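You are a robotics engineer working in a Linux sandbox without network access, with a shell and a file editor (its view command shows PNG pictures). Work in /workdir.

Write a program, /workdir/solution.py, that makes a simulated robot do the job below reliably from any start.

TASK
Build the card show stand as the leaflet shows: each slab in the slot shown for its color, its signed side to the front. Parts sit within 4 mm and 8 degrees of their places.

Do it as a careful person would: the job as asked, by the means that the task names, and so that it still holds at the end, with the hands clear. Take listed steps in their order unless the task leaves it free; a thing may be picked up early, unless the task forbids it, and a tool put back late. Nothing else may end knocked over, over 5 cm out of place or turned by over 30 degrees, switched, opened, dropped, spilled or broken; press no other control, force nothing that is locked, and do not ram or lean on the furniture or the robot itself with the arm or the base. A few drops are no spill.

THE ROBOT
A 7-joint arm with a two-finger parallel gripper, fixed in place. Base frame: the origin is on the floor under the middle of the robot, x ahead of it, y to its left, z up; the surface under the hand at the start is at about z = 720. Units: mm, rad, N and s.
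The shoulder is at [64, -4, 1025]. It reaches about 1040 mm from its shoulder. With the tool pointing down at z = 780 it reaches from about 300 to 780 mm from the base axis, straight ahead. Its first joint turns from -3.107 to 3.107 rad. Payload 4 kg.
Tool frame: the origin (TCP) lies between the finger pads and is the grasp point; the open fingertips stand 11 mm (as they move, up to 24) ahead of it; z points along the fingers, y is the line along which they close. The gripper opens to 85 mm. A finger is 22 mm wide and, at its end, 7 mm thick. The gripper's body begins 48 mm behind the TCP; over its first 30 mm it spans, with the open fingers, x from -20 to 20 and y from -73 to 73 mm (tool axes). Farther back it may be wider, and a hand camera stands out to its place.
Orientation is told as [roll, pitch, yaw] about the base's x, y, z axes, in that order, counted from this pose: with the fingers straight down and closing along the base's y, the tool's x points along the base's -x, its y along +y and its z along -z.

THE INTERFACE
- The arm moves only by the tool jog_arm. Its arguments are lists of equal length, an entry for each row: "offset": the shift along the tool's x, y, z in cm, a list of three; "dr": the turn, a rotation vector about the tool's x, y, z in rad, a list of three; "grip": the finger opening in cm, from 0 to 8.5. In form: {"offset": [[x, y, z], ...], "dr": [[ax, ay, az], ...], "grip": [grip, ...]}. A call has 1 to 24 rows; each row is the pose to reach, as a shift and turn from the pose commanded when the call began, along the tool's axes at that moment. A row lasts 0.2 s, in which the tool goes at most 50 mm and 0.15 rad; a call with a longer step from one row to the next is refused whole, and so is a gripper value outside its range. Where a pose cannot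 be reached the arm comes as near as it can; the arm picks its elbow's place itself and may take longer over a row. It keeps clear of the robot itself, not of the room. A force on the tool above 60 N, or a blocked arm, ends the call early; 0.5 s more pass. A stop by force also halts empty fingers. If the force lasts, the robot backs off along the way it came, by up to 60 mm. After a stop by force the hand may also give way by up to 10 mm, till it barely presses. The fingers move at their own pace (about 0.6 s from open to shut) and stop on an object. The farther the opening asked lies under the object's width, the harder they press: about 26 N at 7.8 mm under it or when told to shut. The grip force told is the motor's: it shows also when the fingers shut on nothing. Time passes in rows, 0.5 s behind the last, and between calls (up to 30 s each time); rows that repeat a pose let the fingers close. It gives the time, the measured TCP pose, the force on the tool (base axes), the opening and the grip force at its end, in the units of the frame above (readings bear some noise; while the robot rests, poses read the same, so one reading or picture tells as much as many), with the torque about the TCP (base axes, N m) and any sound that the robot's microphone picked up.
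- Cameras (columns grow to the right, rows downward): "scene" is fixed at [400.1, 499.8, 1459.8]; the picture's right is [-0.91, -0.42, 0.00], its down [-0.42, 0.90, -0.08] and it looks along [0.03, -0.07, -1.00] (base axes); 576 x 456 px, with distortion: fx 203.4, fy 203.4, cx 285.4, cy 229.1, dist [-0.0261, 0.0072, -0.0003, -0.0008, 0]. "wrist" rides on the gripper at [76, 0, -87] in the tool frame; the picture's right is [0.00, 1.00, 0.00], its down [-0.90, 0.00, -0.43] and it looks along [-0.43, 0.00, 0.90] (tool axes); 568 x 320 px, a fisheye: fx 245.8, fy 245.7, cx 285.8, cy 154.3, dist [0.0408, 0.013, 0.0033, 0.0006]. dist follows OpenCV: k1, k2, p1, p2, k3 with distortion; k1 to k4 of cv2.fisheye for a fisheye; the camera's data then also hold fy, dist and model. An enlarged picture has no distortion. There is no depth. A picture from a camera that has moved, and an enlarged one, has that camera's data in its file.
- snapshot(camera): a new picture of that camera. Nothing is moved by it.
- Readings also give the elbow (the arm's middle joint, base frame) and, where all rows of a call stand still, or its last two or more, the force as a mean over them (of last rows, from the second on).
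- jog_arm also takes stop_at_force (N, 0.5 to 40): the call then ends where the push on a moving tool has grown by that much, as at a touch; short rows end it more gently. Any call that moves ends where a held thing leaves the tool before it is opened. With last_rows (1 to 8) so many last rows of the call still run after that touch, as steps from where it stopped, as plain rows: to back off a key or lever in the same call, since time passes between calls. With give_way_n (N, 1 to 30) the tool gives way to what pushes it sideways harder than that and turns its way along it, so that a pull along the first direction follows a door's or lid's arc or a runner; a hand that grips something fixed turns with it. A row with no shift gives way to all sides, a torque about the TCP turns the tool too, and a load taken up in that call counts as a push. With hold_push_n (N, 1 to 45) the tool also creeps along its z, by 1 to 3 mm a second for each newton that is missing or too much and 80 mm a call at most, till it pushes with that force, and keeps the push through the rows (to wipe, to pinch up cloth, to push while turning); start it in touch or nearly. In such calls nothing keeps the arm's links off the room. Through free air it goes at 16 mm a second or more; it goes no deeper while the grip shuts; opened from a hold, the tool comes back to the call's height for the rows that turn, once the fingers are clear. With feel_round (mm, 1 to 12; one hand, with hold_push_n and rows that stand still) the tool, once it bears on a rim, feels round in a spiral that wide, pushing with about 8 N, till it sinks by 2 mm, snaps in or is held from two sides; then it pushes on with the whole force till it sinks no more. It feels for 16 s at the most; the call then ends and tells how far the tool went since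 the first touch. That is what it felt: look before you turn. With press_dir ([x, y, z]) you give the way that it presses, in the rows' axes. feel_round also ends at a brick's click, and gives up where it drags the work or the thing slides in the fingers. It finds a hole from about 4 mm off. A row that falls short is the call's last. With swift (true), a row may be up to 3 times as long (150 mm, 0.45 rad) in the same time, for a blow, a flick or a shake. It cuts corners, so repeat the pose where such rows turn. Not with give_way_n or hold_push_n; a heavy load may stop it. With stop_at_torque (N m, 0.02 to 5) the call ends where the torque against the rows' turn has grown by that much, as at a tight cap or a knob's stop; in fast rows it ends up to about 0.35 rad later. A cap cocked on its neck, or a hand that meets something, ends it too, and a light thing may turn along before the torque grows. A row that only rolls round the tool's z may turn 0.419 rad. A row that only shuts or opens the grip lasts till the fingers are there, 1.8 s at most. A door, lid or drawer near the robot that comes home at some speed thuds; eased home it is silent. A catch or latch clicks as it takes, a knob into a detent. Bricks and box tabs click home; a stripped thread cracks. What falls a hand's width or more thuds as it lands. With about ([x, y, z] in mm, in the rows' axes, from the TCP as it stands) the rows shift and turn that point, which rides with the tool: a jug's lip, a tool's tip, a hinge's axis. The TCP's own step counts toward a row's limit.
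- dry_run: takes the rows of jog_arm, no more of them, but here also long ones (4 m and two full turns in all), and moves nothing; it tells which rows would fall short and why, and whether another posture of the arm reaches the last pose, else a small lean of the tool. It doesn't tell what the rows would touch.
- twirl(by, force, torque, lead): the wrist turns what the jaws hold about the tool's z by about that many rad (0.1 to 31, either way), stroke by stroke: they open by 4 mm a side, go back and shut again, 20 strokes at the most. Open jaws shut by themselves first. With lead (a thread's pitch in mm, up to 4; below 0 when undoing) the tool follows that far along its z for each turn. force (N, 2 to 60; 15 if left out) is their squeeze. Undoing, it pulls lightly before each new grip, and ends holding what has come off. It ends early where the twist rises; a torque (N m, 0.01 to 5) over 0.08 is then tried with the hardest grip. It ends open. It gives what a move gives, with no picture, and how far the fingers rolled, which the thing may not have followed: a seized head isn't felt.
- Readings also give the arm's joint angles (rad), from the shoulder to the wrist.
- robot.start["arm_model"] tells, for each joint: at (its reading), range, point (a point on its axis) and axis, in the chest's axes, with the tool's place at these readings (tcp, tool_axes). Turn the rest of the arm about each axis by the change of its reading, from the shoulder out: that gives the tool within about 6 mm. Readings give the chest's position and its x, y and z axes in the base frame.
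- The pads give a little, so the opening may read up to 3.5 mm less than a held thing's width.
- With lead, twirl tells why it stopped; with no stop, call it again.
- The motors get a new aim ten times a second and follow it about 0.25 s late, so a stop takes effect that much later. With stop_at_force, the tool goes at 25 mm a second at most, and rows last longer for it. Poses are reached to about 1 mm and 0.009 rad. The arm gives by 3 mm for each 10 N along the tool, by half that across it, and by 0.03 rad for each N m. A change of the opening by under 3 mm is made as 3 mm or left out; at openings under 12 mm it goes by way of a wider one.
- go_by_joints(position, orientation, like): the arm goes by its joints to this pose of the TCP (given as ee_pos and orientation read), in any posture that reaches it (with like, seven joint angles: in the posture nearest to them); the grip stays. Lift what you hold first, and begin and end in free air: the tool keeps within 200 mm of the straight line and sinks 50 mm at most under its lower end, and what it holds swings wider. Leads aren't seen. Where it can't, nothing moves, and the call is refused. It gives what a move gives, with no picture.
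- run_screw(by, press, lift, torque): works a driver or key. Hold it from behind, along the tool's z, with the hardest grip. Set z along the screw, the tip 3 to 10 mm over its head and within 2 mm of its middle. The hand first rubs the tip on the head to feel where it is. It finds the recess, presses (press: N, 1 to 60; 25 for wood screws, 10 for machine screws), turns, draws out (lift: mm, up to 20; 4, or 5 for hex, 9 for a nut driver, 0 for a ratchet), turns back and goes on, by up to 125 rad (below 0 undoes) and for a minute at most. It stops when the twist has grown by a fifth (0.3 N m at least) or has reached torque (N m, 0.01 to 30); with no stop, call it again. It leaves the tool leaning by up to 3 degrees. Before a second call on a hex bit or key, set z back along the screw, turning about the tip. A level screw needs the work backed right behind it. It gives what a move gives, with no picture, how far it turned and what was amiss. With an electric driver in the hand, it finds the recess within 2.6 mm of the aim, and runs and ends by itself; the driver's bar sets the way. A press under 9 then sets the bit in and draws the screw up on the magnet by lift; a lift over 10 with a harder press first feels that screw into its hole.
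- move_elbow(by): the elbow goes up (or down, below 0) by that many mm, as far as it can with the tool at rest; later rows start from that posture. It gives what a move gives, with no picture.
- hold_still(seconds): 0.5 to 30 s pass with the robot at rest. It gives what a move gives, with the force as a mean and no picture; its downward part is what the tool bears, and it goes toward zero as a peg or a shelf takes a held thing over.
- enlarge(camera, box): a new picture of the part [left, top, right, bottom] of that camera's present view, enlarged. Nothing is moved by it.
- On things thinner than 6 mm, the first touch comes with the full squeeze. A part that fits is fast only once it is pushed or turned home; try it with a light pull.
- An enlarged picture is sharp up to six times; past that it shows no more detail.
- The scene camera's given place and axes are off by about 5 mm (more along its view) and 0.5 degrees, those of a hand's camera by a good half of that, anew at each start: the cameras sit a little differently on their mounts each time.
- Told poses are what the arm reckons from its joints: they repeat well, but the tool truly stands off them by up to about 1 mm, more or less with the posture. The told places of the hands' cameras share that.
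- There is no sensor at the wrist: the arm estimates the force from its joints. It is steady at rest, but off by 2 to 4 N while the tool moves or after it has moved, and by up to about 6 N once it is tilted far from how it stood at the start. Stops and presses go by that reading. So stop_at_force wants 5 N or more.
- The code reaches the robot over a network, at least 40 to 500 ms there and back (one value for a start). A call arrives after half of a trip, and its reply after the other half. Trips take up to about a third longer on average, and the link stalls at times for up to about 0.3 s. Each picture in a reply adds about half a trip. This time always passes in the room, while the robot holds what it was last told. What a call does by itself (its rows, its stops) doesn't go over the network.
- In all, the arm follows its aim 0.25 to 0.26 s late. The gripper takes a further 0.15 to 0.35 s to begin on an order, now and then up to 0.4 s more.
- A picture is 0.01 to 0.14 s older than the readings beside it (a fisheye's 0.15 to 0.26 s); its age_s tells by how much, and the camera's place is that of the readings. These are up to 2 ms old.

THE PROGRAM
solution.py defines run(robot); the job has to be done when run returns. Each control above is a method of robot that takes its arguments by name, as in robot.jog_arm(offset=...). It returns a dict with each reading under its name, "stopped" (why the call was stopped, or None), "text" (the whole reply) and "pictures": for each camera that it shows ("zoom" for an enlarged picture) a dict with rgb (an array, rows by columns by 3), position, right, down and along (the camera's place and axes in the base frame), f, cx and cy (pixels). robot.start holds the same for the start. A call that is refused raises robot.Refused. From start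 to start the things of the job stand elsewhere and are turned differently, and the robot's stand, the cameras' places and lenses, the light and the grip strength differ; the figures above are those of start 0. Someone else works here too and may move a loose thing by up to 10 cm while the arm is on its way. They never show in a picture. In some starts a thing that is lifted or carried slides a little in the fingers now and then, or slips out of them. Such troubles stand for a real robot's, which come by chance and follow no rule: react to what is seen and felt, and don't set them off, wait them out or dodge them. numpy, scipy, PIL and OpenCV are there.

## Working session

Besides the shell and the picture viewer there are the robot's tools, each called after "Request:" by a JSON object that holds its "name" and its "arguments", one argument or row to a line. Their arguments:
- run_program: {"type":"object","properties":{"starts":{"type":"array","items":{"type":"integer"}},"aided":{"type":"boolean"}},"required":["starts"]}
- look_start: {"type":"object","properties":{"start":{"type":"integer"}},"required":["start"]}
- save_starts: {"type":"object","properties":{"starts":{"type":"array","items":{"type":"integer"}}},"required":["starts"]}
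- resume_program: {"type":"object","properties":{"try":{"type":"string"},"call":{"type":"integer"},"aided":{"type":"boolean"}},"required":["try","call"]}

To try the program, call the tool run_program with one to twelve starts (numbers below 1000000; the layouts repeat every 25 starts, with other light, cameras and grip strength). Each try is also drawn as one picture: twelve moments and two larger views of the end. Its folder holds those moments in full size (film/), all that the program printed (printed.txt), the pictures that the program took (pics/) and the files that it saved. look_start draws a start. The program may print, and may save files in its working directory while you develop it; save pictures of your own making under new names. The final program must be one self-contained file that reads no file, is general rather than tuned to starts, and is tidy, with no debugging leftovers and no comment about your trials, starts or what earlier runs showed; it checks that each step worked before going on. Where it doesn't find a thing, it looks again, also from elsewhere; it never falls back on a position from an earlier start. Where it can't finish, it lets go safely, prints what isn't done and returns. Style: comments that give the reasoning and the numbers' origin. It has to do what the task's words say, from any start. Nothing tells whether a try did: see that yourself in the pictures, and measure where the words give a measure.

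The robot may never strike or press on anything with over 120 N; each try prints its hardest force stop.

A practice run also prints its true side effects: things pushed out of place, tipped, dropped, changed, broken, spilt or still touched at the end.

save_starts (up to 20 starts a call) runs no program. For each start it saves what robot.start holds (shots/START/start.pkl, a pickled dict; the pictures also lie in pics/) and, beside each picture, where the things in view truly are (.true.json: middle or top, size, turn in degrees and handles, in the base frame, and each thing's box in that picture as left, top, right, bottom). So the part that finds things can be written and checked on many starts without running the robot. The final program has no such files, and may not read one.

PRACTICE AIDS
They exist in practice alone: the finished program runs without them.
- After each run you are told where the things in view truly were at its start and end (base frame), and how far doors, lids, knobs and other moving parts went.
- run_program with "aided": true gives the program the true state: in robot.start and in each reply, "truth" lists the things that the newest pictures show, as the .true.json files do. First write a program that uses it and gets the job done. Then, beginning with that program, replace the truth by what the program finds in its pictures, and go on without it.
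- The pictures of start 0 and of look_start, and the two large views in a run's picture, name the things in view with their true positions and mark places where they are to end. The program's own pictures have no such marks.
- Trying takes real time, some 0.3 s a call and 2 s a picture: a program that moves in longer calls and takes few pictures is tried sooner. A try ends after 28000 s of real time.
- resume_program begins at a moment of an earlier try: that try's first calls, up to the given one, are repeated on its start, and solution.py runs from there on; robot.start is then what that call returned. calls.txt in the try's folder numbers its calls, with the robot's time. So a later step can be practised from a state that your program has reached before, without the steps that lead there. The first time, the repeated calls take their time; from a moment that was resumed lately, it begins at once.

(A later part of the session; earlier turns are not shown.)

Request:
{"name": "run_program", "arguments": {
  "starts": [200,201,202,203,204,205,206,207,208,209,210,211],
  "aided": true
}}

```text
start 200: the program ran to its end; ended at 929 s after 545 calls; force stops 0; side effects: none; picture: runs/036_start200/film.png
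truly, at the start (base frame, mm): display base middle [441.0, 252.0, 732.0], turned -41.0 degrees; short post middle [263.0, 536.0, 766.0], turned -52.0 degrees; short post middle [226.0, 583.0, 766.0], turned -52.0 degrees; slotted rail middle [139.0, 478.0, 751.0], turned -52.0 degrees; tall post middle [299.0, 488.0, 799.0], turned -52.0 degrees; tall post middle [189.0, 631.0, 799.0], turned -52.0 degrees; slotted rail middle [193.0, 520.0, 751.0], turned -52.0 degrees; autograph slab middle [635.0, -11.0, 794.0], turned -56.0 degrees; autograph slab middle [631.0, 111.0, 794.0], turned 124.0 degrees; autograph slab middle [581.0, -47.0, 794.0], turned 124.0 degrees; autograph slab middle [689.0, 25.0, 794.0], turned -56.0 degrees; autograph slab middle [523.0, 39.0, 794.0], turned -56.0 degrees; autograph slab middle [577.0, 75.0, 794.0], turned -56.0 degrees; sorting block middle [606.0, 32.0, 734.0], turned -56.0 degrees
truly, at the end (base frame, mm): display base middle [441.0, 252.0, 732.0], turned -41.0 degrees; short post middle [363.0, 320.0, 770.0], turned 49.0 degrees; short post middle [518.0, 184.0, 770.0], turned -41.0 degrees; slotted rail middle [478.0, 296.0, 870.0], turned 139.0 degrees; tall post middle [401.0, 364.0, 803.0], turned -131.0 degrees; tall post middle [556.0, 228.0, 803.0], turned -131.0 degrees; slotted rail middle [440.0, 252.0, 805.0], turned 139.0 degrees; autograph slab middle [369.0, 238.0, 797.0], turned -41.0 degrees; autograph slab middle [436.0, 179.0, 797.0], turned -41.0 degrees; autograph slab middle [407.0, 281.0, 869.0], turned -41.0 degrees; autograph slab middle [473.0, 224.0, 869.0], turned -41.0 degrees; autograph slab middle [446.0, 325.0, 934.0], turned -41.0 degrees; autograph slab middle [511.0, 268.0, 934.0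], turned -41.0 degrees
   48 #35 TROUBLE in calibrate a move was cut short (out of reach) bwa:1.00 w 85.3 F [0.3, -2.0, 1.2] 
Trying again: a move was cut short (out of reach).
   67 #43   untwist [-0.25 -0.39 -0.61  2.4  -0.55  0.57  0.52] -> [ 0.47  0.05 -0.14  1.67  0.01  1.43 -0.09] None
The stand is built.
  929 #545 done, real 1399 s, cpu 153 s

start 201: the program ran to its end; ended at 894 s after 513 calls; force stops 0; side effects: none; picture: runs/036_start201/film.png
truly, at the start (base frame, mm): display base middle [390.0, 351.0, 732.0], turned 118.0 degrees; short post middle [199.0, 616.0, 766.0], turned -44.0 degrees; short post middle [155.0, 657.0, 766.0], turned -44.0 degrees; slotted rail middle [85.0, 540.0, 751.0], turned -44.0 degrees; tall post middle [242.0, 574.0, 799.0], turned -44.0 degrees; tall post middle [112.0, 699.0, 799.0], turned -44.0 degrees; slotted rail middle [132.0, 590.0, 751.0], turned -44.0 degrees; autograph slab middle [591.0, 55.0, 794.0], turned -43.0 degrees; autograph slab middle [559.0, 173.0, 794.0], turned 137.0 degrees; autograph slab middle [546.0, 7.0, 794.0], turned 137.0 degrees; autograph slab middle [635.0, 102.0, 794.0], turned -43.0 degrees; autograph slab middle [471.0, 78.0, 794.0], turned -43.0 degrees; autograph slab middle [515.0, 126.0, 794.0], turned -43.0 degrees; card show stand leaflet middle [697.0, 515.0, 853.0], turned -42.0 degrees; sorting block middle [553.0, 90.0, 734.0], turned -43.0 degrees; foam block middle [131.0, 589.0, 730.0], turned -44.0 degrees
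truly, at the end (base frame, mm): display base middle [390.0, 351.0, 732.0], turned 118.0 degrees; short post middle [340.0, 442.0, 770.0], turned 118.0 degrees; slotted rail middle [339.0, 324.0, 870.0], turned -61.0 degrees; tall post middle [388.0, 233.0, 803.0], turned 28.0 degrees; tall post middle [289.0, 414.0, 803.0], turned 28.0 degrees; slotted rail middle [389.0, 352.0, 805.0], turned 118.0 degrees; autograph slab middle [461.0, 340.0, 797.0], turned 118.0 degrees; autograph slab middle [419.0, 417.0, 797.0], turned 118.0 degrees; autograph slab middle [410.0, 313.0, 869.0], turned 118.0 degrees; autograph slab middle [368.0, 391.0, 869.0], turned 118.0 degrees; autograph slab middle [360.0, 285.0, 934.0], turned 118.0 degrees; autograph slab middle [318.0, 361.0, 934.0], turned 119.0 degrees
  394 #235 TROUBLE in pick the part slipped out of the fingers rwa:1.00 w 0.0 F [-0.8, 0.8, -1.1] stopped in row 5: the held thing left th
Trying again: the part slipped out of the fingers.
The stand is built.
  894 #513 done, real 1326 s, cpu 164 s

start 202: the program ran to its end; ended at 836 s after 507 calls; force stops 0; side effects: none; picture: runs/036_start202/film.png
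truly, at the start (base frame, mm): display base middle [431.0, 270.0, 732.0], turned 141.0 degrees; short post middle [318.0, 532.0, 766.0], turned -41.0 degrees; short post middle [273.0, 572.0, 766.0], turned -41.0 degrees; slotted rail middle [208.0, 452.0, 751.0], turned -41.0 degrees; tall post middle [363.0, 492.0, 799.0], turned -41.0 degrees; tall post middle [228.0, 611.0, 799.0], turned -41.0 degrees; slotted rail middle [253.0, 503.0, 751.0], turned -41.0 degrees; autograph slab middle [739.0, 6.0, 794.0], turned -41.0 degrees; autograph slab middle [703.0, 124.0, 794.0], turned 139.0 degrees; autograph slab middle [696.0, -43.0, 794.0], turned 139.0 degrees; autograph slab middle [782.0, 55.0, 794.0], turned -41.0 degrees; autograph slab middle [618.0, 26.0, 794.0], turned -41.0 degrees; autograph slab middle [661.0, 75.0, 794.0], turned -41.0 degrees; foam block middle [252.0, 502.0, 730.0], turned -41.0 degrees
truly, at the end (base frame, mm): display base middle [431.0, 270.0, 732.0], turned 141.0 degrees; short post middle [510.0, 205.0, 770.0], turned 51.0 degrees; short post middle [351.0, 335.0, 770.0], turned 141.0 degrees; slotted rail middle [394.0, 225.0, 870.0], turned -39.0 degrees; tall post middle [474.0, 159.0, 803.0], turned 50.0 degrees; tall post middle [315.0, 290.0, 803.0], turned 51.0 degrees; slotted rail middle [431.0, 270.0, 805.0], turned -39.0 degrees; autograph slab middle [501.0, 287.0, 797.0], turned 141.0 degrees; autograph slab middle [433.0, 343.0, 797.0], turned 141.0 degrees; autograph slab middle [465.0, 242.0, 869.0], turned 141.0 degrees; autograph slab middle [396.0, 298.0, 869.0], turned 141.0 degrees; autograph slab middle [428.0, 198.0, 934.0], turned 141.0 degrees; autograph slab middle [361.0, 253.0, 934.0], turned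 141.0 degrees
The stand is built.
  836 #507 done, real 1317 s, cpu 136 s

start 203: the program ran to its end; ended at 1954 s after 952 calls; force stops 0; side effects: none; picture: runs/036_start203/film.png
truly, at the start (base frame, mm): display base middle [411.0, 347.0, 732.0], turned -159.0 degrees; short post middle [274.0, 612.0, 766.0], turned -48.0 degrees; short post middle [234.0, 657.0, 766.0], turned -48.0 degrees; slotted rail middle [155.0, 546.0, 751.0], turned -48.0 degrees; tall post middle [314.0, 568.0, 799.0], turned -48.0 degrees; tall post middle [194.0, 702.0, 799.0], turned -48.0 degrees; slotted rail middle [205.0, 591.0, 751.0], turned -48.0 degrees; autograph slab middle [683.0, 0.0, 794.0], turned -53.0 degrees; autograph slab middle [672.0, 122.0, 794.0], turned 127.0 degrees; autograph slab middle [632.0, -40.0, 794.0], turned 127.0 degrees; autograph slab middle [735.0, 39.0, 794.0], turned -53.0 degrees; autograph slab middle [568.0, 43.0, 794.0], turned -53.0 degrees; autograph slab middle [620.0, 82.0, 794.0], turned -53.0 degrees; foam block middle [205.0, 591.0, 730.0], turned -48.0 degrees
truly, at the end (base frame, mm): display base middle [422.0, 354.0, 732.0], turned -161.0 degrees; short post middle [519.0, 386.0, 771.0], turned 109.0 degrees; short post middle [324.0, 319.0, 771.0], turned 109.0 degrees; slotted rail middle [440.0, 298.0, 870.0], turned 19.0 degrees; tall post middle [538.0, 332.0, 803.0], turned 109.0 degrees; tall post middle [343.0, 266.0, 803.0], turned 109.0 degrees; slotted rail middle [422.0, 351.0, 805.0], turned -161.0 degrees; autograph slab middle [345.0, 366.0, 779.0], turned 114.0 degrees; autograph slab middle [672.0, 122.0, 794.0], turned 127.0 degrees; autograph slab middle [466.0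, 358.0, 869.0], turned -161.0 degrees; autograph slab middle [384.0, 329.0, 869.0], turned -161.0 degrees; autograph slab middle [482.0, 313.0, 934.0], turned -161.0 degrees; autograph slab middle [399.0, 284.0, 934.0], turned -161.0 degrees; foam block middle [205.0, 591.0, 730.0], turned -48.0 degrees
  351 #233 TROUBLE in carry the part slipped out of the fingers rwa:0.99 w 0.0 F [0.5, 0.6, 0.3] stopped in row 5: the held thing left th
Trying again: the part slipped out of the fingers.
  423 #276 TROUBLE in pick the part slipped out of the fingers rwa:0.99 w 0.0 F [0.3, 0.0, -0.8] stopped in row 6: the held thing left th
Trying again: the part slipped out of the fingers.
  785 #507 TROUBLE in carry the part slipped out of the fingers sre:1.00 bwa:0.90 w 0.0 F [-0.2, -1.0, 1.1] stopped in row 10: the held thing left t
Trying again: the part slipped out of the fingers.
 1089 #638   no grip red slab cpu 3
 1131 #644 TROUBLE in pick the red slab could not be gripped where it was  w 0.0 F [-1.7, -0.2, 0.5] 
Trying again: the red slab could not be gripped where it was.
 1240 #697   no grip red slab cpu 2
 1282 #703 TROUBLE in pick the red slab could not be gripped where it was  w 0.0 F [0.4, 0.1, 0.2] 
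Trying again: the red slab could not be gripped where it was.
 1352 #738   no grip red slab cpu 5
 1393 #744 TROUBLE in pick the red slab could not be gripped where it was  w 0.0 F [-1.1, -0.1, 0.2] 
Trying again: the red slab could not be gripped where it was.
 1465 #780   no grip red slab cpu 4
 1513 #788 TROUBLE in pick the red slab could not be gripped where it was  w 0.0 F [-0.8, 0.2, 0.9] 
Trying again: the red slab could not be gripped where it was.
 1592 #825   no grip red slab cpu 5
 1638 #832 TROUBLE in pick the red slab could not be gripped where it was  w 0.0 F [-0.8, -0.2, 0.9] 
Trying again: the red slab could not be gripped where it was.
 1712 #869   no grip red slab cpu 3
 1752 #875 TROUBLE in pick the red slab could not be gripped where it was  w 0.0 F [-0.8, -0.7, 0.9] 
Trying again: the red slab could not be gripped where it was.
 1821 #910   no grip red slab cpu 4
 1862 #916 TROUBLE in pick the red slab could not be gripped where it was  w 0.0 F [-0.2, 0.5, 2.8] 
Trying again: the red slab could not be gripped where it was.
Not done: red slab, yellow slab
 1954 #952 done, real 2868 s, cpu 1004 s

start 204: the program ran to its end; ended at 738 s after 451 calls; force stops 0; side effects: none; picture: runs/036_start204/film.png
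truly, at the start (base frame, mm): display base middle [515.0, 371.0, 732.0], turned 78.0 degrees; short post middle [347.0, 655.0, 766.0], turned -40.0 degrees; short post middle [301.0, 693.0, 766.0], turned -40.0 degrees; slotted rail middle [239.0, 572.0, 751.0], turned -40.0 degrees; tall post middle [393.0, 616.0, 799.0], turned -40.0 degrees; tall post middle [255.0, 731.0, 799.0], turned -40.0 degrees; slotted rail middle [282.0, 624.0, 751.0], turned -40.0 degrees; autograph slab middle [779.0, 87.0, 794.0], turned -41.0 degrees; autograph slab middle [743.0, 205.0, 794.0], turned 139.0 degrees; autograph slab middle [736.0, 38.0, 794.0], turned 139.0 degrees; autograph slab middle [821.0, 136.0, 794.0], turned -41.0 degrees; autograph slab middle [658.0, 107.0, 794.0], turned -41.0 degrees; autograph slab middle [700.0, 156.0, 794.0], turned -41.0 degrees; sorting block middle [739.0, 121.0, 734.0], turned -41.0 degrees; foam block middle [282.0, 623.0, 730.0], turned -40.0 degrees
truly, at the end (base frame, mm): display base middle [515.0, 371.0, 732.0], turned 78.0 degrees; short post middle [494.0, 270.0, 770.0], turned -12.0 degrees; short post middle [537.0, 471.0, 770.0], turned 78.0 degrees; slotted rail middle [459.0, 383.0, 870.0], turned -102.0 degrees; tall post middle [437.0, 282.0, 803.0], turned -12.0 degrees; tall post middle [480.0, 483.0, 803.0], turned -12.0 degrees; slotted rail middle [516.0, 370.0, 805.0], turned -102.0 degrees; autograph slab middle [562.0, 315.0, 797.0], turned 78.0 degrees; autograph slab middle [581.0, 402.0, 797.0], turned 78.0 degrees; autograph slab middle [506.0, 327.0, 869.0], turned 78.0 degrees; autograph slab middle [524.0, 413.0, 869.0], turned 78.0 degrees; autograph slab middle [450.0, 340.0, 934.0], turned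 78.0 degrees; autograph slab middle [468.0, 425.0, 934.0], turned 78.0 degrees
The stand is built.
  738 #451 done, real 1115 s, cpu 95 s

start 205: the program ran to its end; ended at 823 s after 474 calls; force stops 0; side effects: none; picture: runs/036_start205/film.png
truly, at the start (base frame, mm): display base middle [455.0, 338.0, 732.0], turned 163.0 degrees; short post middle [279.0, 594.0, 766.0], turned -43.0 degrees; short post middle [236.0, 635.0, 766.0], turned -43.0 degrees; slotted rail middle [167.0, 517.0, 751.0], turned -43.0 degrees; tall post middle [323.0, 553.0, 799.0], turned -43.0 degrees; tall post middle [192.0, 676.0, 799.0], turned -43.0 degrees; slotted rail middle [213.0, 567.0, 751.0], turned -43.0 degrees; autograph slab middle [687.0, 45.0, 794.0], turned -42.0 degrees; autograph slab middle [653.0, 163.0, 794.0], turned 138.0 degrees; autograph slab middle [644.0, -4.0, 794.0], turned 138.0 degrees; autograph slab middle [731.0, 93.0, 794.0], turned -42.0 degrees; autograph slab middle [566.0, 66.0, 794.0], turned -42.0 degrees; autograph slab middle [610.0, 114.0, 794.0], turned -42.0 degrees; foam block middle [212.0, 566.0, 730.0], turned -43.0 degrees
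truly, at the end (base frame, mm): display base middle [455.0, 338.0, 732.0], turned 163.0 degrees; short post middle [554.0, 308.0, 770.0], turned 73.0 degrees; short post middle [357.0, 368.0, 770.0], turned 163.0 degrees; slotted rail middle [439.0, 283.0, 870.0], turned -17.0 degrees; tall post middle [537.0, 253.0, 803.0], turned 73.0 degrees; tall post middle [340.0, 313.0, 803.0], turned 73.0 degrees; slotted rail middle [455.0, 338.0, 805.0], turned 163.0 degrees; autograph slab middle [514.0, 380.0, 797.0], turned 163.0 degrees; autograph slab middle [430.0, 406.0, 797.0], turned 163.0 degrees; autograph slab middle [497.0, 325.0, 869.0], turned 163.0 degrees; autograph slab middle [414.0, 350.0, 869.0], turned 163.0 degrees; autograph slab middle [481.0, 270.0, 934.0], turned 163.0 degrees; autograph slab middle [397.0, 296.0, 934.0], turned 163.0 degrees
The stand is built.
  822 #474 done, real 1221 s, cpu 127 s

start 206: the program ran to its end; ended at 749 s after 458 calls; force stops 0; side effects: none; picture: runs/036_start206/film.png
truly, at the start (base frame, mm): display base middle [442.0, 326.0, 732.0], turned 138.0 degrees; short post middle [304.0, 631.0, 766.0], turned -32.0 degrees; short post middle [253.0, 662.0, 766.0], turned -32.0 degrees; slotted rail middle [208.0, 534.0, 751.0], turned -32.0 degrees; tall post middle [355.0, 599.0, 799.0], turned -32.0 degrees; tall post middle [202.0, 694.0, 799.0], turned -32.0 degrees; slotted rail middle [244.0, 591.0, 751.0], turned -32.0 degrees; autograph slab middle [688.0, 76.0, 794.0], turned -68.0 degrees; autograph slab middle [708.0, 197.0, 794.0], turned 112.0 degrees; autograph slab middle [628.0, 51.0, 794.0], turned 112.0 degrees; autograph slab middle [748.0, 101.0,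 794.0], turned -68.0 degrees; autograph slab middle [588.0, 147.0, 794.0], turned -68.0 degrees; autograph slab middle [648.0, 172.0, 794.0], turned -68.0 degrees; foam block middle [244.0, 591.0, 730.0], turned -32.0 degrees
truly, at the end (base frame, mm): display base middle [442.0, 326.0, 732.0], turned 138.0 degrees; short post middle [518.0, 257.0, 770.0], turned 48.0 degrees; short post middle [365.0, 394.0, 770.0], turned 48.0 degrees; slotted rail middle [403.0, 282.0, 870.0], turned -42.0 degrees; tall post middle [480.0, 213.0, 803.0], turned 48.0 degrees; tall post middle [326.0, 351.0, 803.0], turned 49.0 degrees; slotted rail middle [442.0, 325.0, 805.0], turned -42.0 degrees; autograph slab middle [514.0, 339.0, 797.0], turned 138.0 degrees; autograph slab middle [447.0, 398.0, 797.0], turned 138.0 degrees; autograph slab middle [474.0, 296.0, 869.0], turned 138.0 degrees; autograph slab middle [408.0, 355.0, 869.0], turned 138.0 degrees; autograph slab middle [436.0, 253.0, 934.0], turned 138.0 degrees; autograph slab middle [370.0, 312.0, 934.0], turned 138.0 degrees
The stand is built.
  748 #458 done, real 1156 s, cpu 127 s

start 207: the program ran to its end; ended at 805 s after 466 calls; force stops 0; side effects: none; picture: runs/036_start207/film.png
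truly, at the start (base frame, mm): display base middle [556.0, 391.0, 732.0], turned -34.0 degrees; short post middle [362.0, 630.0, 766.0], turned -40.0 degrees; short post middle [316.0, 669.0, 766.0], turned -40.0 degrees; slotted rail middle [253.0, 548.0, 751.0], turned -40.0 degrees; tall post middle [407.0, 591.0, 799.0], turned -40.0 degrees; tall post middle [270.0, 707.0, 799.0], turned -40.0 degrees; slotted rail middle [297.0, 600.0, 751.0], turned -40.0 degrees; autograph slab middle [745.0, 119.0, 794.0], turned -39.0 degrees; autograph slab middle [704.0, 235.0, 794.0], turned 141.0 degrees; autograph slab middle [704.0, 69.0, 794.0], turned 141.0 degrees; autograph slab middle [785.0, 170.0, 794.0], turned -39.0 degrees; autograph slab middle [623.0, 134.0, 794.0], turned -39.0 degrees; autograph slab middle [664.0, 184.0, 794.0], turned -39.0 degrees; sorting block middle [704.0, 152.0, 734.0], turned -39.0 degrees
truly, at the end (base frame, mm): display base middle [556.0, 391.0, 732.0], turned -34.0 degrees; short post middle [470.0, 448.0, 770.0], turned -34.0 degrees; short post middle [642.0, 333.0, 770.0], turned -124.0 degrees; slotted rail middle [588.0, 439.0, 870.0], turned 146.0 degrees; tall post middle [503.0, 496.0, 803.0], turned -34.0 degrees; tall post middle [673.0, 382.0, 803.0], turned -34.0 degrees; slotted rail middle [556.0, 391.0, 805.0], turned 146.0 degrees; autograph slab middle [487.0, 368.0, 797.0], turned -34.0 degrees; autograph slab middle [560.0, 319.0, 797.0], turned -34.0 degrees; autograph slab middle [519.0, 416.0, 869.0], turned -34.0 degrees; autograph slab middle [593.0, 367.0, 869.0], turned -34.0 degrees; autograph slab middle [552.0, 464.0, 934.0], turned -34.0 degrees; autograph slab middle [625.0, 415.0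, 934.0], turned -34.0 degrees
The stand is built.
  804 #466 done, real 1125 s, cpu 113 s

start 208: the program ran to its end; ended at 839 s after 457 calls; force stops 0; side effects: none; picture: runs/036_start208/film.png
truly, at the start (base frame, mm): display base middle [445.0, 320.0, 732.0], turned -147.0 degrees; short post middle [274.0, 600.0, 766.0], turned -49.0 degrees; short post middle [235.0, 646.0, 766.0], turned -49.0 degrees; slotted rail middle [153.0, 536.0, 751.0], turned -49.0 degrees; tall post middle [313.0, 555.0, 799.0], turned -49.0 degrees; tall post middle [196.0, 691.0, 799.0], turned -49.0 degrees; slotted rail middle [205.0, 581.0, 751.0], turned -49.0 degrees; autograph slab middle [677.0, 37.0, 794.0], turned -42.0 degrees; autograph slab middle [642.0, 154.0, 794.0], turned 138.0 degrees; autograph slab middle [633.0, -12.0, 794.0], turned 138.0 degrees; autograph slab middle [720.0, 85.0, 794.0], turned -42.0 degrees; autograph slab middle [556.0, 57.0, 794.0], turned -42.0 degrees; autograph slab middle [599.0, 105.0, 794.0], turned -42.0 degrees; foam block middle [204.0, 580.0, 730.0], turned -49.0 degrees
truly, at the end (base frame, mm): display base middle [445.0, 320.0, 732.0], turned -147.0 degrees; short post middle [531.0, 376.0, 770.0], turned 123.0 degrees; short post middle [360.0, 263.0, 770.0], turned -147.0 degrees; slotted rail middle [477.0, 272.0, 870.0], turned 33.0 degrees; tall post middle [563.0, 328.0, 803.0], turned 124.0 degrees; tall post middle [391.0, 215.0, 803.0], turned 124.0 degrees; slotted rail middle [446.0, 320.0, 805.0], turned 33.0 degrees; autograph slab middle [451.0, 392.0, 797.0], turned -147.0 degrees; autograph slab middle [377.0, 344.0, 797.0], turned -147.0 degrees; autograph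 slab middle [482.0, 344.0, 869.0], turned -147.0 degrees; autograph slab middle [409.0, 296.0, 869.0], turned -147.0 degrees; autograph slab middle [515.0, 296.0, 934.0], turned -147.0 degrees; autograph slab middle [441.0, 247.0, 934.0], turned -146.0 degrees
The stand is built.
  838 #457 done, real 1208 s, cpu 101 s

start 209: the program ran to its end; ended at 873 s after 545 calls; force stops 0; side effects: none; picture: runs/036_start209/film.png
truly, at the start (base frame, mm): display base middle [439.0, 334.0, 732.0], turned -61.0 degrees; short post middle [278.0, 600.0, 766.0], turned -49.0 degrees; short post middle [239.0, 646.0, 766.0], turned -49.0 degrees; slotted rail middle [158.0, 537.0, 751.0], turned -49.0 degrees; tall post middle [317.0, 555.0, 799.0], turned -49.0 degrees; tall post middle [200.0, 691.0, 799.0], turned -49.0 degrees; slotted rail middle [209.0, 581.0, 751.0], turned -49.0 degrees; autograph slab middle [666.0, 11.0, 794.0], turned -65.0 degrees; autograph slab middle [682.0, 133.0, 794.0], turned 115.0 degrees; autograph slab middle [607.0, -16.0, 794.0], turned 115.0 degrees; autograph slab middle [725.0, 39.0, 794.0], turned -65.0 degrees; autograph slab middle [564.0, 79.0, 794.0], turned -65.0 degrees; autograph slab middle [623.0, 106.0, 794.0], turned -65.0 degrees; foam block middle [209.0, 580.0, 730.0], turned -49.0 degrees
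truly, at the end (base frame, mm): display base middle [439.0, 334.0, 732.0], turned -61.0 degrees; short post middle [388.0, 423.0, 770.0], turned 29.0 degrees; short post middle [489.0, 244.0, 770.0], turned -61.0 degrees; slotted rail middle [489.0, 362.0, 870.0], turned 119.0 degrees; tall post middle [439.0, 452.0, 803.0], turned -61.0 degrees; tall post middle [540.0, 272.0, 803.0], turned -151.0 degrees; slotted rail middle [439.0, 334.0, 805.0], turned 119.0 degrees; autograph slab middle [367.0, 344.0, 797.0], turned -61.0 degrees; autograph slab middle [410.0, 267.0, 797.0], turned -61.0 degrees; autograph slab middle [418.0, 372.0, 869.0], turned -61.0 degrees; autograph slab middle [456.0, 293.0, 869.0], turned -61.0 degrees; autograph slab middle [467.0, 401.0, 934.0], turned -61.0 degrees; autograph slab middle [510.0, 325.0, 934.0], turned -61.0 degrees
Not done: blue slab
  873 #545 done, real 1272 s, cpu 145 s

start 210: the program ran to its end; ended at 853 s after 508 calls; force stops 0; side effects: none; picture: runs/036_start210/film.png
truly, at the start (base frame, mm): display base middle [437.0, 305.0, 732.0], turned -42.0 degrees; short post middle [273.0, 591.0, 766.0], turned -48.0 degrees; short post middle [233.0, 636.0, 766.0], turned -48.0 degrees; slotted rail middle [154.0, 524.0, 751.0], turned -48.0 degrees; tall post middle [313.0, 546.0, 799.0], turned -48.0 degrees; tall post middle [193.0, 680.0, 799.0], turned -48.0 degrees; slotted rail middle [204.0, 570.0, 751.0], turned -48.0 degrees; autograph slab middle [685.0, 60.0, 794.0], turned -39.0 degrees; autograph slab middle [646.0, 177.0, 794.0], turned 141.0 degrees; autograph slab middle [644.0, 10.0, 794.0], turned 141.0 degrees; autograph slab middle [726.0, 111.0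, 794.0], turned -39.0 degrees; autograph slab middle [563.0, 76.0, 794.0], turned -39.0 degrees; autograph slab middle [605.0, 127.0, 794.0], turned -39.0 degrees; foam block middle [204.0, 569.0, 730.0], turned -48.0 degrees
truly, at the end (base frame, mm): display base middle [437.0, 305.0, 732.0], turned -42.0 degrees; short post middle [360.0, 374.0, 770.0], turned -132.0 degrees; short post middle [514.0, 237.0, 770.0], turned -42.0 degrees; slotted rail middle [476.0, 349.0, 870.0], turned 138.0 degrees; tall post middle [399.0, 417.0, 803.0], turned -42.0 degrees; tall post middle [553.0, 280.0, 803.0], turned -132.0 degrees; slotted rail middle [437.0, 305.0, 805.0], turned 138.0 degrees; autograph slab middle [366.0, 292.0, 797.0], turned -42.0 degrees; autograph slab middle [432.0, 233.0, 797.0], turned -42.0 degrees; autograph slab middle [405.0, 335.0, 869.0], turned -42.0 degrees; autograph slab middle [470.0, 276.0, 869.0], turned -42.0 degrees; autograph slab middle [443.0, 378.0, 934.0], turned -42.0 degrees; autograph slab middle [509.0, 320.0, 934.0], turned -42.0 degrees
The stand is built.
  852 #508 done, real 1349 s, cpu 149 s

start 211: the program ran to its end; ended at 846 s after 498 calls; force stops 0; side effects: none; picture: runs/036_start211/film.png
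truly, at the start (base frame, mm): display base middle [424.0, 350.0, 732.0], turned -99.0 degrees; short post middle [280.0, 588.0, 766.0], turned -48.0 degrees; short post middle [240.0, 633.0, 766.0], turned -48.0 degrees; slotted rail middle [161.0, 522.0, 751.0], turned -48.0 degrees; tall post middle [320.0, 544.0, 799.0], turned -48.0 degrees; tall post middle [200.0, 678.0, 799.0], turned -48.0 degrees; slotted rail middle [212.0, 567.0, 751.0], turned -48.0 degrees; autograph slab middle [624.0, 52.0, 794.0], turned -46.0 degrees; autograph slab middle [598.0, 172.0, 794.0], turned 134.0 degrees; autograph slab middle [577.0, 7.0, 794.0], turned 134.0 degrees; autograph slab middle [671.0, 97.0, 794.0], turned -46.0 degrees; autograph slab middle [505.0, 82.0, 794.0], turned -46.0 degrees; autograph slab middle [552.0, 127.0, 794.0], turned -46.0 degrees; foam block middle [211.0, 567.0, 730.0], turned -48.0 degrees
truly, at the end (base frame, mm): display base middle [424.0, 350.0, 732.0], turned -99.0 degrees; short post middle [440.0, 452.0, 770.0], turned -9.0 degrees; short post middle [408.0, 248.0, 770.0], turned 171.0 degrees; slotted rail middle [481.0, 341.0, 870.0], turned 81.0 degrees; tall post middle [497.0, 442.0, 803.0], turned 171.0 degrees; tall post middle [465.0, 239.0, 803.0], turned 171.0 degrees; slotted rail middle [424.0, 350.0, 805.0], turned 81.0 degrees; autograph slab middle [374.0, 402.0, 797.0], turned -99.0 degrees; autograph slab middle [360.0, 315.0, 797.0], turned -99.0 degrees; autograph slab middle [431.0, 392.0, 869.0], turned -99.0 degrees; autograph slab middle [417.0, 306.0, 869.0], turned -99.0 degrees; autograph slab middle [488.0, 385.0, 934.0], turned -99.0 degrees; autograph slab middle [474.0, 298.0, 934.0], turned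 -99.0 degrees
The stand is built.
  846 #498 done, real 1277 s, cpu 135 s
```

View /workdir/runs/036_start209/film.png

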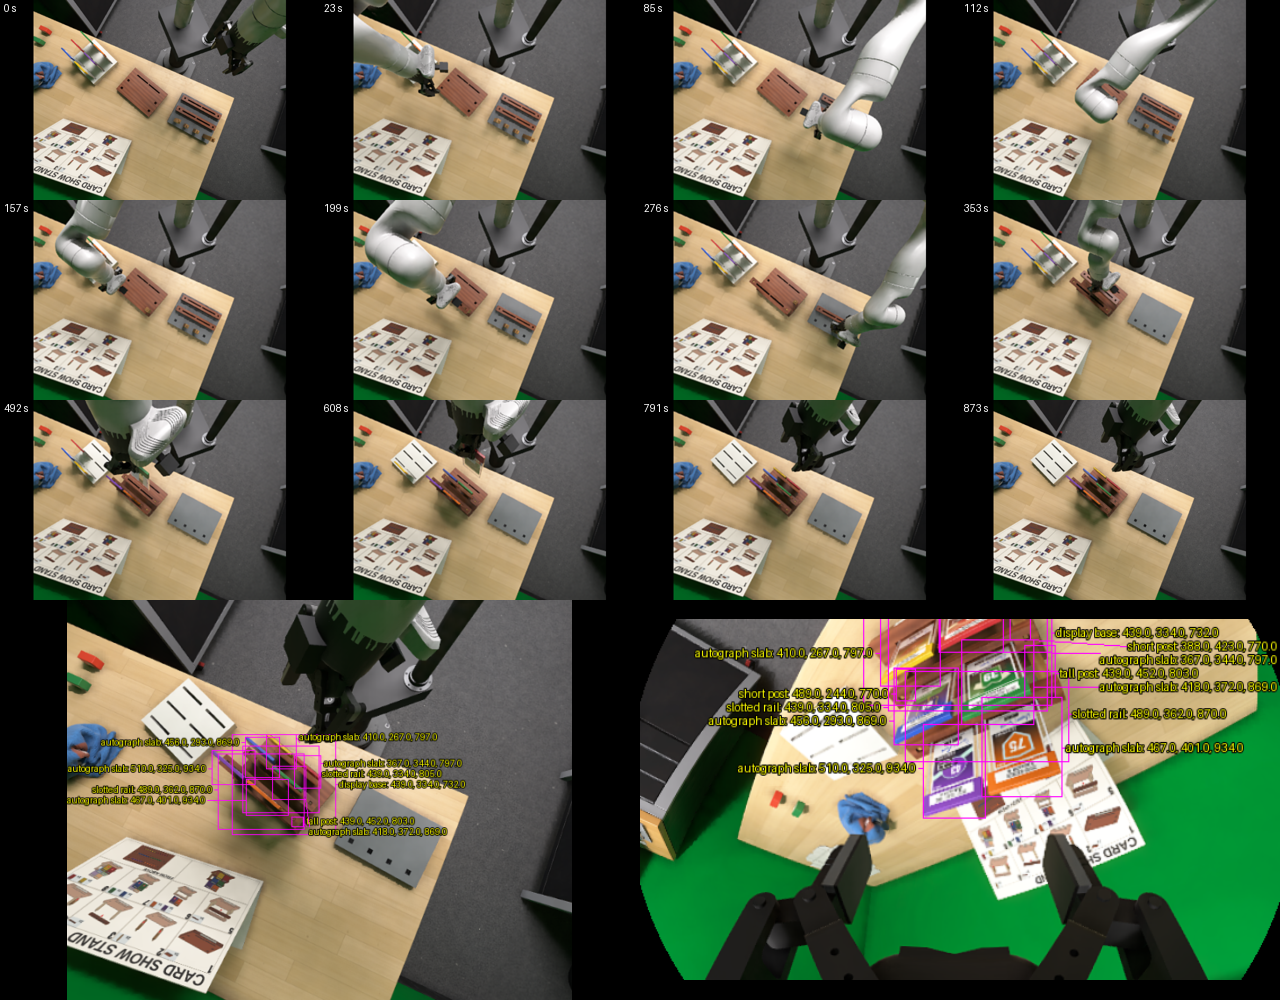

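```bash
cd /workdir; tail -60 runs/036_start209/trace.txt | cut -c1-200; ls runs/036_start209 | tail -40; cat t18.py
```

```text
  563 #372 see_built blue slab [-0.1 -0.  -0.1] [ 61  -3 -29] sbl:0.91 cpu 0
  563 #372   plan red slab open 26 [ 0.  0. 65.] [array([-0.05, -0.04, 28.  ])] down 1.00 cpu 12
  582 #376 see_loose red slab [0.3 0.5 0.3] [2 0 0] sre:1.00 cpu 0
  589 #382 see_loose red slab [-0.1  0.2  0.2] [2 0 2] sre:1.00 cpu 0
  601 #392 pick red slab w 6.5 at [-0.  0. 99.] tool z [-0.  0. -1.] q [625.83   1.18   1.98  -0.01]  cpu 13
  608 #396 see_joint held [-0.   0.2 -0. ] [ 0  0 -1] stand [-0.3  0.2 -0.1] [ 0  1 -2] sre:1.00 bwa:0.87 cpu 0
  613 #398 carry to stand roll 0.11/0.17 depth 11.2 down 0.99 q [444.4    0.7    1.16   0.06] j [-0.07  0.71  1.12]  cpu 1
  613 #399 see_joint held [-0.1  0.2 -0.1] [ 1  0 -1] stand [ 0.4 -0.1  0.3] [ 0 -1 -1] sre:1.00 bwa:0.97 cpu 0
  620 #404 insert True off [-0.4  0.5 -0.6] F [-0.2 -0.5  1.1]   cpu 0
  625 #408 see_built red slab [-0.2  0.2  0.1] [-4 -6  0] sre:1.00 cpu 0
  625 #408   plan yellow slab open 26 [ 0.  0. 65.] [array([-0.02,  0.02, 28.  ])] down 1.00 cpu 9
  641 #412 see_loose yellow slab [ 0.1 -0.2  0.1] [-1  0 -7] sye:1.00 cpu 0
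  648 #418 see_loose yellow slab [-0.2 -0.3  0.2] [-2  0  7] sye:1.00 cpu 0
  658 #426 pick yellow slab w 6.5 at [ -1.   0. 116.] tool z [-0.  0. -1.] q [658.06   1.3    1.79   0.  ]  cpu 9
  666 #430 see_joint held [ 0.  -0.3 -0. ] [0 0 0] stand [ 0.4 -0.2 -0.4] [ 0 -1  1] sye:1.00 bwa:0.88 cpu 0
  671 #432 carry to stand roll 0.11/0.17 depth 11.2 down 0.99 q [426.25   0.71  -1.75   0.03] j [ 0.48  0.73 -1.46]  cpu 1
  671 #433 see_joint held [ 0.  -0.1  0. ] [-1  0 -1] stand [-0.2  0.1  0. ] [1 0 1] sye:1.00 bwa:0.99 cpu 0
  678 #438 insert True off [-0.1 -0.1  0. ] F [-0.8 -0.4  1.9]   cpu 0
  682 #442 see_built yellow slab [-0.4  0.4  0.1] [-6  3  1] sye:1.00 cpu 0
  700 #453 see_built orange slab [-0.2 -0.6  0.1] [-6  1 -3]  cpu 1
  700 #453 see_built purple slab [-0.7 -0.1 -0. ] [-7  1  2]  cpu 1
  700 #453 see_built green slab [0.3 0.1 0.3] [63  0 -2]  cpu 1
  700 #453 see_built blue slab [-0.4  0.2  0.4] [64  1  2]  cpu 1
  700 #453 see_built red slab [-0.6  0.2  0.2] [-3  0  0]  cpu 1
  700 #453 see_built yellow slab [0.  0.3 0.1] [-4  0  1]  cpu 1
  700 #453 inspect ora:-6 pur:-7 gre:63 blu:64 red:-3 yel:-4  cpu 6
  719 #461 straighten green slab  cpu 0
  731 #470 straighten blue slab  cpu 0
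  752 #482 see_built orange slab [-0.2 -0.6  0.1] [-6  0 -3]  cpu 1
  752 #482 see_built purple slab [-0.7 -0.1  0. ] [-7  1  3]  cpu 1
  752 #482 see_built green slab [ 0.2 -0.2  0.3] [-21   0  -4]  cpu 1
  752 #482 see_built blue slab [-0.3  0.2  0.4] [64  1  3]  cpu 1
  752 #482 see_built red slab [-0.9  0.1  0.2] [-3  3  0]  cpu 1
  752 #482 see_built yellow slab [0.  0.3 0.1] [-4 -1  1]  cpu 1
  752 #482 inspect ora:-6 pur:-7 gre:-21 blu:64 red:-3 yel:-4  cpu 4
  770 #491 straighten blue slab  cpu 0
  791 #503 see_built orange slab [-0.2 -0.6  0.1] [-6  1 -3]  cpu 1
  791 #503 see_built purple slab [-0.7 -0.1 -0. ] [-8  1  2]  cpu 1
  791 #503 see_built green slab [ 0.3 -0.2  0.2] [-21   1  -3]  cpu 1
  791 #503 see_built blue slab [-0.5  0.2  0.3] [64  2  3]  cpu 1
  791 #503 see_built red slab [-0.8  0.1  0.2] [-3  2  0]  cpu 1
  791 #503 see_built yellow slab [-0.   0.4  0.1] [-4  0  2]  cpu 1
  791 #503 inspect ora:-6 pur:-8 gre:-21 blu:64 red:-3 yel:-4  cpu 6
  811 #512 straighten blue slab  cpu 0
  832 #524 see_built orange slab [-0.2 -0.6  0.1] [-6  1 -3]  cpu 1
  832 #524 see_built purple slab [-0.7 -0.1 -0. ] [-7  1  2]  cpu 1
  832 #524 see_built green slab [ 0.3 -0.2  0.2] [-21   1  -3]  cpu 1
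  832 #524 see_built blue slab [-0.3  0.2  0.4] [64  0  3]  cpu 1
  832 #524 see_built red slab [-0.8  0.1  0.2] [-3  3  0]  cpu 1
  832 #524 see_built yellow slab [0.1 0.3 0.1] [-4 -1  1]  cpu 1
  832 #524 inspect ora:-6 pur:-7 gre:-21 blu:64 red:-3 yel:-4  cpu 6
  852 #533 straighten blue slab  cpu 0
  873 #545 see_built orange slab [-0.2 -0.6  0.1] [-6  1 -3]  cpu 1
  873 #545 see_built purple slab [-0.7 -0.1 -0. ] [-7  1  2]  cpu 1
  873 #545 see_built green slab [ 0.3 -0.3  0.2] [-21   1  -3]  cpu 1
  873 #545 see_built blue slab [-0.7  0.1  0.4] [64  3  3]  cpu 1
  873 #545 see_built red slab [-0.9  0.1  0.2] [-3  3  1]  cpu 1
  873 #545 see_built yellow slab [-0.1  0.3  0.1] [-4  0  2]  cpu 1
  873 #545 inspect ora:-6 pur:-7 gre:-21 blu:64 red:-3 yel:-4  cpu 5
  873 #545 done, real 1272 s, cpu 145 s
state_244_see_loose.pkl
state_255_carry.pkl
state_257_see_joint.pkl
state_260_see_joint.pkl
state_268_pick.pkl
state_271_see_loose.pkl
state_277_see_loose.pkl
state_285_carry.pkl
state_287_see_joint.pkl
state_290_see_joint.pkl
state_300_pick.pkl
state_304_see_loose.pkl
state_310_see_loose.pkl
state_321_carry.pkl
state_324_see_joint.pkl
state_327_see_joint.pkl
state_336_pick.pkl
state_339_see_loose.pkl
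state_345_see_loose.pkl
state_356_carry.pkl
state_359_see_joint.pkl
state_362_see_joint.pkl
state_372_pick.pkl
state_375_see_loose.pkl
state_381_see_loose.pkl
state_392_carry.pkl
state_395_see_joint.pkl
state_398_see_joint.pkl
state_408_pick.pkl
state_411_see_loose.pkl
state_417_see_loose.pkl
state_426_carry.pkl
state_429_see_joint.pkl
state_432_see_joint.pkl
state_442_inspect.pkl
state_470_inspect.pkl
state_491_inspect.pkl
state_512_inspect.pkl
state_533_inspect.pkl
trace.txt
import sys,pickle,numpy as np
def log(run):
    out=[]
    with open(f'/workdir/runs/{run}/calls.pkl','rb') as f:
        while True:
            try: out.append(pickle.load(f))
            except EOFError: return out
for run in sys.argv[1:]:
    L=log(run); base=None; seen={}
    for k,(n,kw,r) in enumerate(L):
        for t in r.get('truth') or []:
            if t['name']=='display base': base=t
        for t in r.get('truth') or []:
            if 'slab' in t['name'] and base:
                a=np.radians(base['yaw']); d=np.array(t['centre'])-base['centre']; x,y=d[0]*np.cos(a)+d[1]*np.sin(a),-d[0]*np.sin(a)+d[1]*np.cos(a)
                if abs(abs(x)-44)<3 and int(t['centre'][2]) in (797,869,934):
                    key=(int(np.sign(x)),int(t['centre'][2])); v=t['tilt']
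                    if seen.get(key,0)!=v: print(run,k,key,'tilt',v,'y %.1f'%y)
                    seen[key]=v
```

```bash
cd /workdir; python3 t18.py 036_start209; cat t51.py; python3 t51.py 036_start209 453 472 | cut -c1-220; sed -n 1,140p src/e_plan.py
```

```text
036_start209 332 (-1, 869) tilt 6 y -6.6
036_start209 333 (-1, 869) tilt 5 y -5.8
036_start209 334 (-1, 869) tilt 0 y 0.1
036_start209 368 (-1, 869) tilt 1 y -1.3
036_start209 368 (1, 869) tilt 6 y -7.2
036_start209 369 (-1, 869) tilt 5 y -5.8
036_start209 369 (1, 869) tilt 5 y -5.0
036_start209 370 (1, 869) tilt 0 y 0.8
036_start209 371 (1, 869) tilt 4 y -5.0
036_start209 405 (-1, 797) tilt 5 y -63.5
036_start209 406 (-1, 797) tilt 0 y -58.1
036_start209 406 (1, 869) tilt 5 y -5.0
036_start209 439 (1, 797) tilt 5 y -63.7
036_start209 440 (1, 797) tilt 0 y -57.8
036_start209 460 (-1, 869) tilt 2 y -3.1
036_start209 461 (-1, 869) tilt 0 y 0.1
036_start209 469 (1, 869) tilt 2 y -2.8
036_start209 470 (1, 869) tilt 5 y -5.0
036_start209 490 (1, 869) tilt 2 y -2.8
036_start209 491 (1, 869) tilt 5 y -5.0
036_start209 511 (1, 869) tilt 3 y -2.8
036_start209 512 (1, 869) tilt 5 y -5.0
036_start209 532 (1, 869) tilt 2 y -2.8
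036_start209 533 (1, 869) tilt 5 y -5.0
exec(open('/workdir/lib.py').read())
run=sys.argv[1]; a,b=int(sys.argv[2]),int(sys.argv[3])
with open(f'runs/{run}/calls.pkl','rb') as f:
    k=0
    while k<=b:
        try: n,kw,r=pickle.load(f)
        except EOFError: break
        if k>=a:
            if 'ee_pos' in r: print(k,n,np.round(r['ee_pos']),np.round(r['orientation'],2),np.round(r['joint angles'],2),r['stopped'],'w',r['width'],'F',r['force'], np.round(kw['like'],2) if 'like' in kw else '')
            elif n=='dry_run': print(k,n,r['text'][:420].replace('\n',' | '))
            else: print(k,n)
        k+=1
453 enlarge
454 dry_run every row is in reach
455 jog_arm [ 405.  364. 1135.] [ 0.11 -0.   -1.06] [0.88 0.38 0.08 1.11 0.01 1.55 1.27] None w 11.9 F [-2.4, -0.7, 0.1] 
456 jog_arm [404. 365. 974.] [ 0.11 -0.   -1.06] [0.89 0.44 0.08 1.54 0.   1.06 1.26] None w 11.9 F [-1.0, -0.9, 1.7] 
457 jog_arm [405. 364. 975.] [ 0.11 -0.   -1.06] [0.89 0.44 0.08 1.53 0.   1.06 1.26] None w 11.9 F [-2.1, -0.9, 1.4] 
458 jog_arm [406. 365. 974.] [ 0.11 -0.   -1.06] [0.89 0.44 0.08 1.53 0.   1.06 1.26] None w 11.9 F [-2.1, -1.3, 1.7] 
459 jog_arm [405. 365. 954.] [ 0.11 -0.   -1.06] [0.88 0.46 0.08 1.57 0.   1.   1.26] None w 11.9 F [-2.2, -1.2, 1.7] 
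460 jog_arm [413. 370. 954.] [ 0.11 -0.   -1.06] [0.88 0.48 0.08 1.54 0.   1.02 1.27] None w 11.9 F [-2.0, -1.5, 0.7] 
461 jog_arm [ 413.  369. 1019.] [ 0.11 -0.   -1.06] [0.87 0.42 0.06 1.41 0.01 1.2  1.26] None w 11.9 F [-2.1, -2.0, 1.3] 
462 dry_run every row is in reach
463 jog_arm [ 448.  288. 1019.] [ 0.11 -0.   -1.06] [ 0.72  0.36  0.11  1.51 -0.02  1.16  1.46] None w 11.9 F [-1.7, 0.4, 1.0] 
464 jog_arm [447. 288. 975.] [ 0.11 -0.   -1.06] [ 0.72  0.39  0.09  1.61 -0.02  1.03  1.46] None w 11.9 F [-1.6, -0.6, 0.8] 
465 jog_arm [449. 289. 974.] [ 0.11 -0.   -1.06] [ 0.71  0.4   0.09  1.6  -0.02  1.03  1.46] None w 11.9 F [-2.1, -0.5, 0.4] 
466 jog_arm [449. 289. 975.] [ 0.11 -0.   -1.06] [ 0.71  0.4   0.09  1.6  -0.02  1.03  1.46] None w 11.9 F [-2.0, -0.6, 0.4] 
467 jog_arm [448. 289. 974.] [ 0.11 -0.   -1.06] [ 0.72  0.4   0.09  1.61 -0.02  1.03  1.46] None w 11.9 F [-1.7, -0.2, 0.5] 
468 jog_arm [447. 288. 954.] [ 0.11 -0.   -1.06] [ 0.71  0.42  0.09  1.64 -0.02  0.97  1.46] None w 11.9 F [-1.3, 0.2, 1.8] 
469 jog_arm [456. 293. 954.] [ 0.11 -0.   -1.06] [ 0.7   0.44  0.09  1.61 -0.02  0.98  1.47] None w 11.9 F [-2.6, -0.7, 1.2] 
470 jog_arm [ 456.  293. 1019.] [ 0.11 -0.   -1.06] [ 0.7   0.38  0.08  1.48 -0.01  1.17  1.46] None w 11.9 F [-1.7, -0.3, 0.3] 
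471 dry_run every row is in reach
472 jog_arm [ 447.  275. 1134.] [-0.21  0.16 -2.7 ] [ 0.74  0.26  0.36  1.32 -0.3   1.43  0.07] None w 85.3 F [0.4, 0.3, 0.4] 


# ----------------------------------------------------------------------------
# Choosing grasps and ways to put a part in. A grasp is the tool's pose in the
# part's axes. Each choice has a cost, and the least wins.
# ----------------------------------------------------------------------------
LOOK_RISE = 65.0          # from this far above a grasp the fingers are clear of the part
LIFT_OUT = 28.0           # the rack's slots, the deepest, hold 22 mm
HOVER = 10.0              # over a joint's mouth for the last look
STRADDLE = 12.0           # the opening that leaves a slab free but within 1.2 degrees
LEAST_GAP = 3.0           # the hand's model is good to about 2 mm
PAD_HALF, PAD_LONG = 11.0, 37.5


def fingertip(width):
    return Z * linkage(width)[0]


def width_of(shape, grasp):
    """How wide a part is between the fingers."""
    return 2 * shape.half[np.abs(grasp[:3, 1]).argmax()]


def by_faces(shape, grasp):
    return shape.kind == "slab" and bool(width_of(shape, grasp) < STRADDLE)


def strain(*tools):
    """A cost for coming near the arm's limits; infinite beyond them, or with the hand near level."""
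    if not all(tool[2, 2] < -0.4 and reachable(tool) for tool in tools):
        return np.inf
    far, bend, roll, _ = np.abs([posture(tool) for tool in tools]).T
    # A nearly straight wrist has to swing far for a small turn of the hand.
    over = [(far - 700) / 80, (330 - far) / 100, 2 * (bend - 1.8), 0.5 - bend, 2 * (roll - 2.7)]
    return np.maximum(over, 0).max(1).sum()


def tightest(way, moving, room, enough=8.0, too_little=-np.inf):
    """The least gap along a way between a solid (tool axes) and the room or the table."""
    least = enough
    for pose in samples(way, 12.0, 0.1):
        solid = moving.at(pose)
        least = min(least, solid.gap(room, max(least, 1)), solid.dots()[:, 2].min() - TABLE)
        if least < too_little:
            break
    return least


def squeeze(room, *sweeps):
    """A cost for passing closer than 8 mm on these (way, solid); infinite under LEAST_GAP."""
    least = 8.0
    for way, moving in sweeps:
        least = tightest(way, moving, room, least, LEAST_GAP)
        if least < LEAST_GAP:
            return np.inf
    return 0.08 * (8 - least)


def cheapest(options):
    """Of (rough cost, function that gives a further cost and a result), the best cost and result.

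    The further cost takes long to work out, so it is asked for only where it can matter.
    """
    best = (np.inf, None)
    for rough, work_out in sorted(options, key=lambda option: option[0]):
        if rough >= best[0]:
            break
        cost, result = work_out()
        if rough + cost < best[0]:
            best = (rough + cost, result)
    return best


def standing_grasps(shape):
    """Grasps from above on an upright part. Tilts are for reach and to pass other parts."""
    # How far the fingertips reach down over the part. Deep holds are the safest,
    # shallow ones lift the knuckles over its neighbours.
    overlaps = {"post": {36: 0, 29: 0.1}, "slab": {36: 0, CAP: 0.04, 20: 0.12, 14: 0.35},
                "rail": {18: 0, 15: 0.12, 12: 0.3, 9: 0.5}}[shape.kind]
    top, pads = shape.core[2] + shape.half[2], fingertip(2 * shape.half[1]) - 12 * Z
    yaws = np.arange(0, 4, 1 if shape.kind == "post" else 2) * np.pi / 2
    for (overlap, cost), yaw, tilt in itertools.product(overlaps.items(), yaws, np.arange(-7, 8) / 10):
        # With the camera tilted too steeply over the part, its foot is out of sight.
        yield (cost + abs(tilt) + 1.5 * max(0, tilt - 0.25),
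               tool_at(Z * (top - overlap + 12), yaw, tilt) @ frame(-pads))


def fallen_grasps(shape, pose):
    """Grasps all over a part that lies or leans in any way.

    The hand tilts by up to 1 rad, as it has to share the turn that stands the part up.
    """
    slab = shape.kind == "slab"
    middle, half = (shape.middle, shape.high - shape.middle) if slab else (shape.core, shape.half)
    down = -pose[2, :3]
    pad = np.array(list(itertools.product(np.arange(0.5 - PAD_HALF, PAD_HALF), [0],
                                          np.arange(0.5 - PAD_LONG, 0))))     # square millimetres
    for across, closing in enumerate(np.eye(3)):
        if 2 * half[across] > FULL_OPEN or abs(down[across]) > 0.75:
            continue
        inward = unit(down - closing * down[across])
        sites = itertools.product(*([0] if k == across or h < 16 else
                                    np.linspace(12 - h, h - 12, 3 + 2 * int(h // 45))
                                    for k, h in enumerate(half)))
        for site, side, tilt in itertools.product(sites, (closing, -closing), np.arange(-5, 6) / 5):
            # The pads' lowest corner stays off what the part lies on; by little for a flat slab.
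            below = ((half - np.sign(inward) * site) / (np.abs(inward) + 1e-6)).min()
            for sink in {min(below - (0.7 if below < 5 else 2.5), most) for most in (20, 10, 2)}:
                tips = frame(middle + site + inward * (sink - PAD_HALF * abs(np.sin(tilt))))
                tips[:3, :3] = np.c_[np.cross(side, inward), side, inward]
                tips = tips @ frame(turn=Y * tilt)
                touching = put(tips, pad) - middle
                touching = touching[np.all(np.abs(touching) < half, axis=1)]
                if len(touching) >= 25:
                    # A small patch far from the part's middle lets it swivel.
                    lever = norm(touching.mean(0)) * (3 if shape.kind == "rail" else 1)
                    yield (0.5 * abs(tilt) + (6 + 0.04 * lever) / np.sqrt(len(touching)),
                           tips @ frame(-fingertip(2 * half[across])))


class Placing:
    """A way to put a held part in a seat: turned by `spin` and leaning to the front by `roll`.

    The rows of the stand are 58 mm apart and the hand's knuckles stand out by 62 mm,
    so a part in front of a higher one has to go in leaning.
    """

    def __init__(self, shape, seat, spin, roll, grasp):
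        self.shape, self.seat, self.spin, self.roll = shape, seat, spin, roll
        # A leaning part goes in only as far as the play of its joint allows (0.8 mm in a
        # rail's holes, 1.5 mm in a slot). It slides down the rest when it is let go.
        play = 1.1 if shape.kind == "slab" else 0.8
        self.depth = min(seat.depth, CHAMFER + play / (abs(roll) + 1e-9))
        self.guided, self.last_roll = by_faces(shape, grasp), 0.0
        self.opening = (STRADDLE if self.guided else
                        min(width_of(shape, grasp) + (4 if roll else 14), FULL_OPEN))

    def pose(self, depth):
        """The part's pose when it is this deep in its joint (below 0: over it)."""
        target = self.seat.pose()
```

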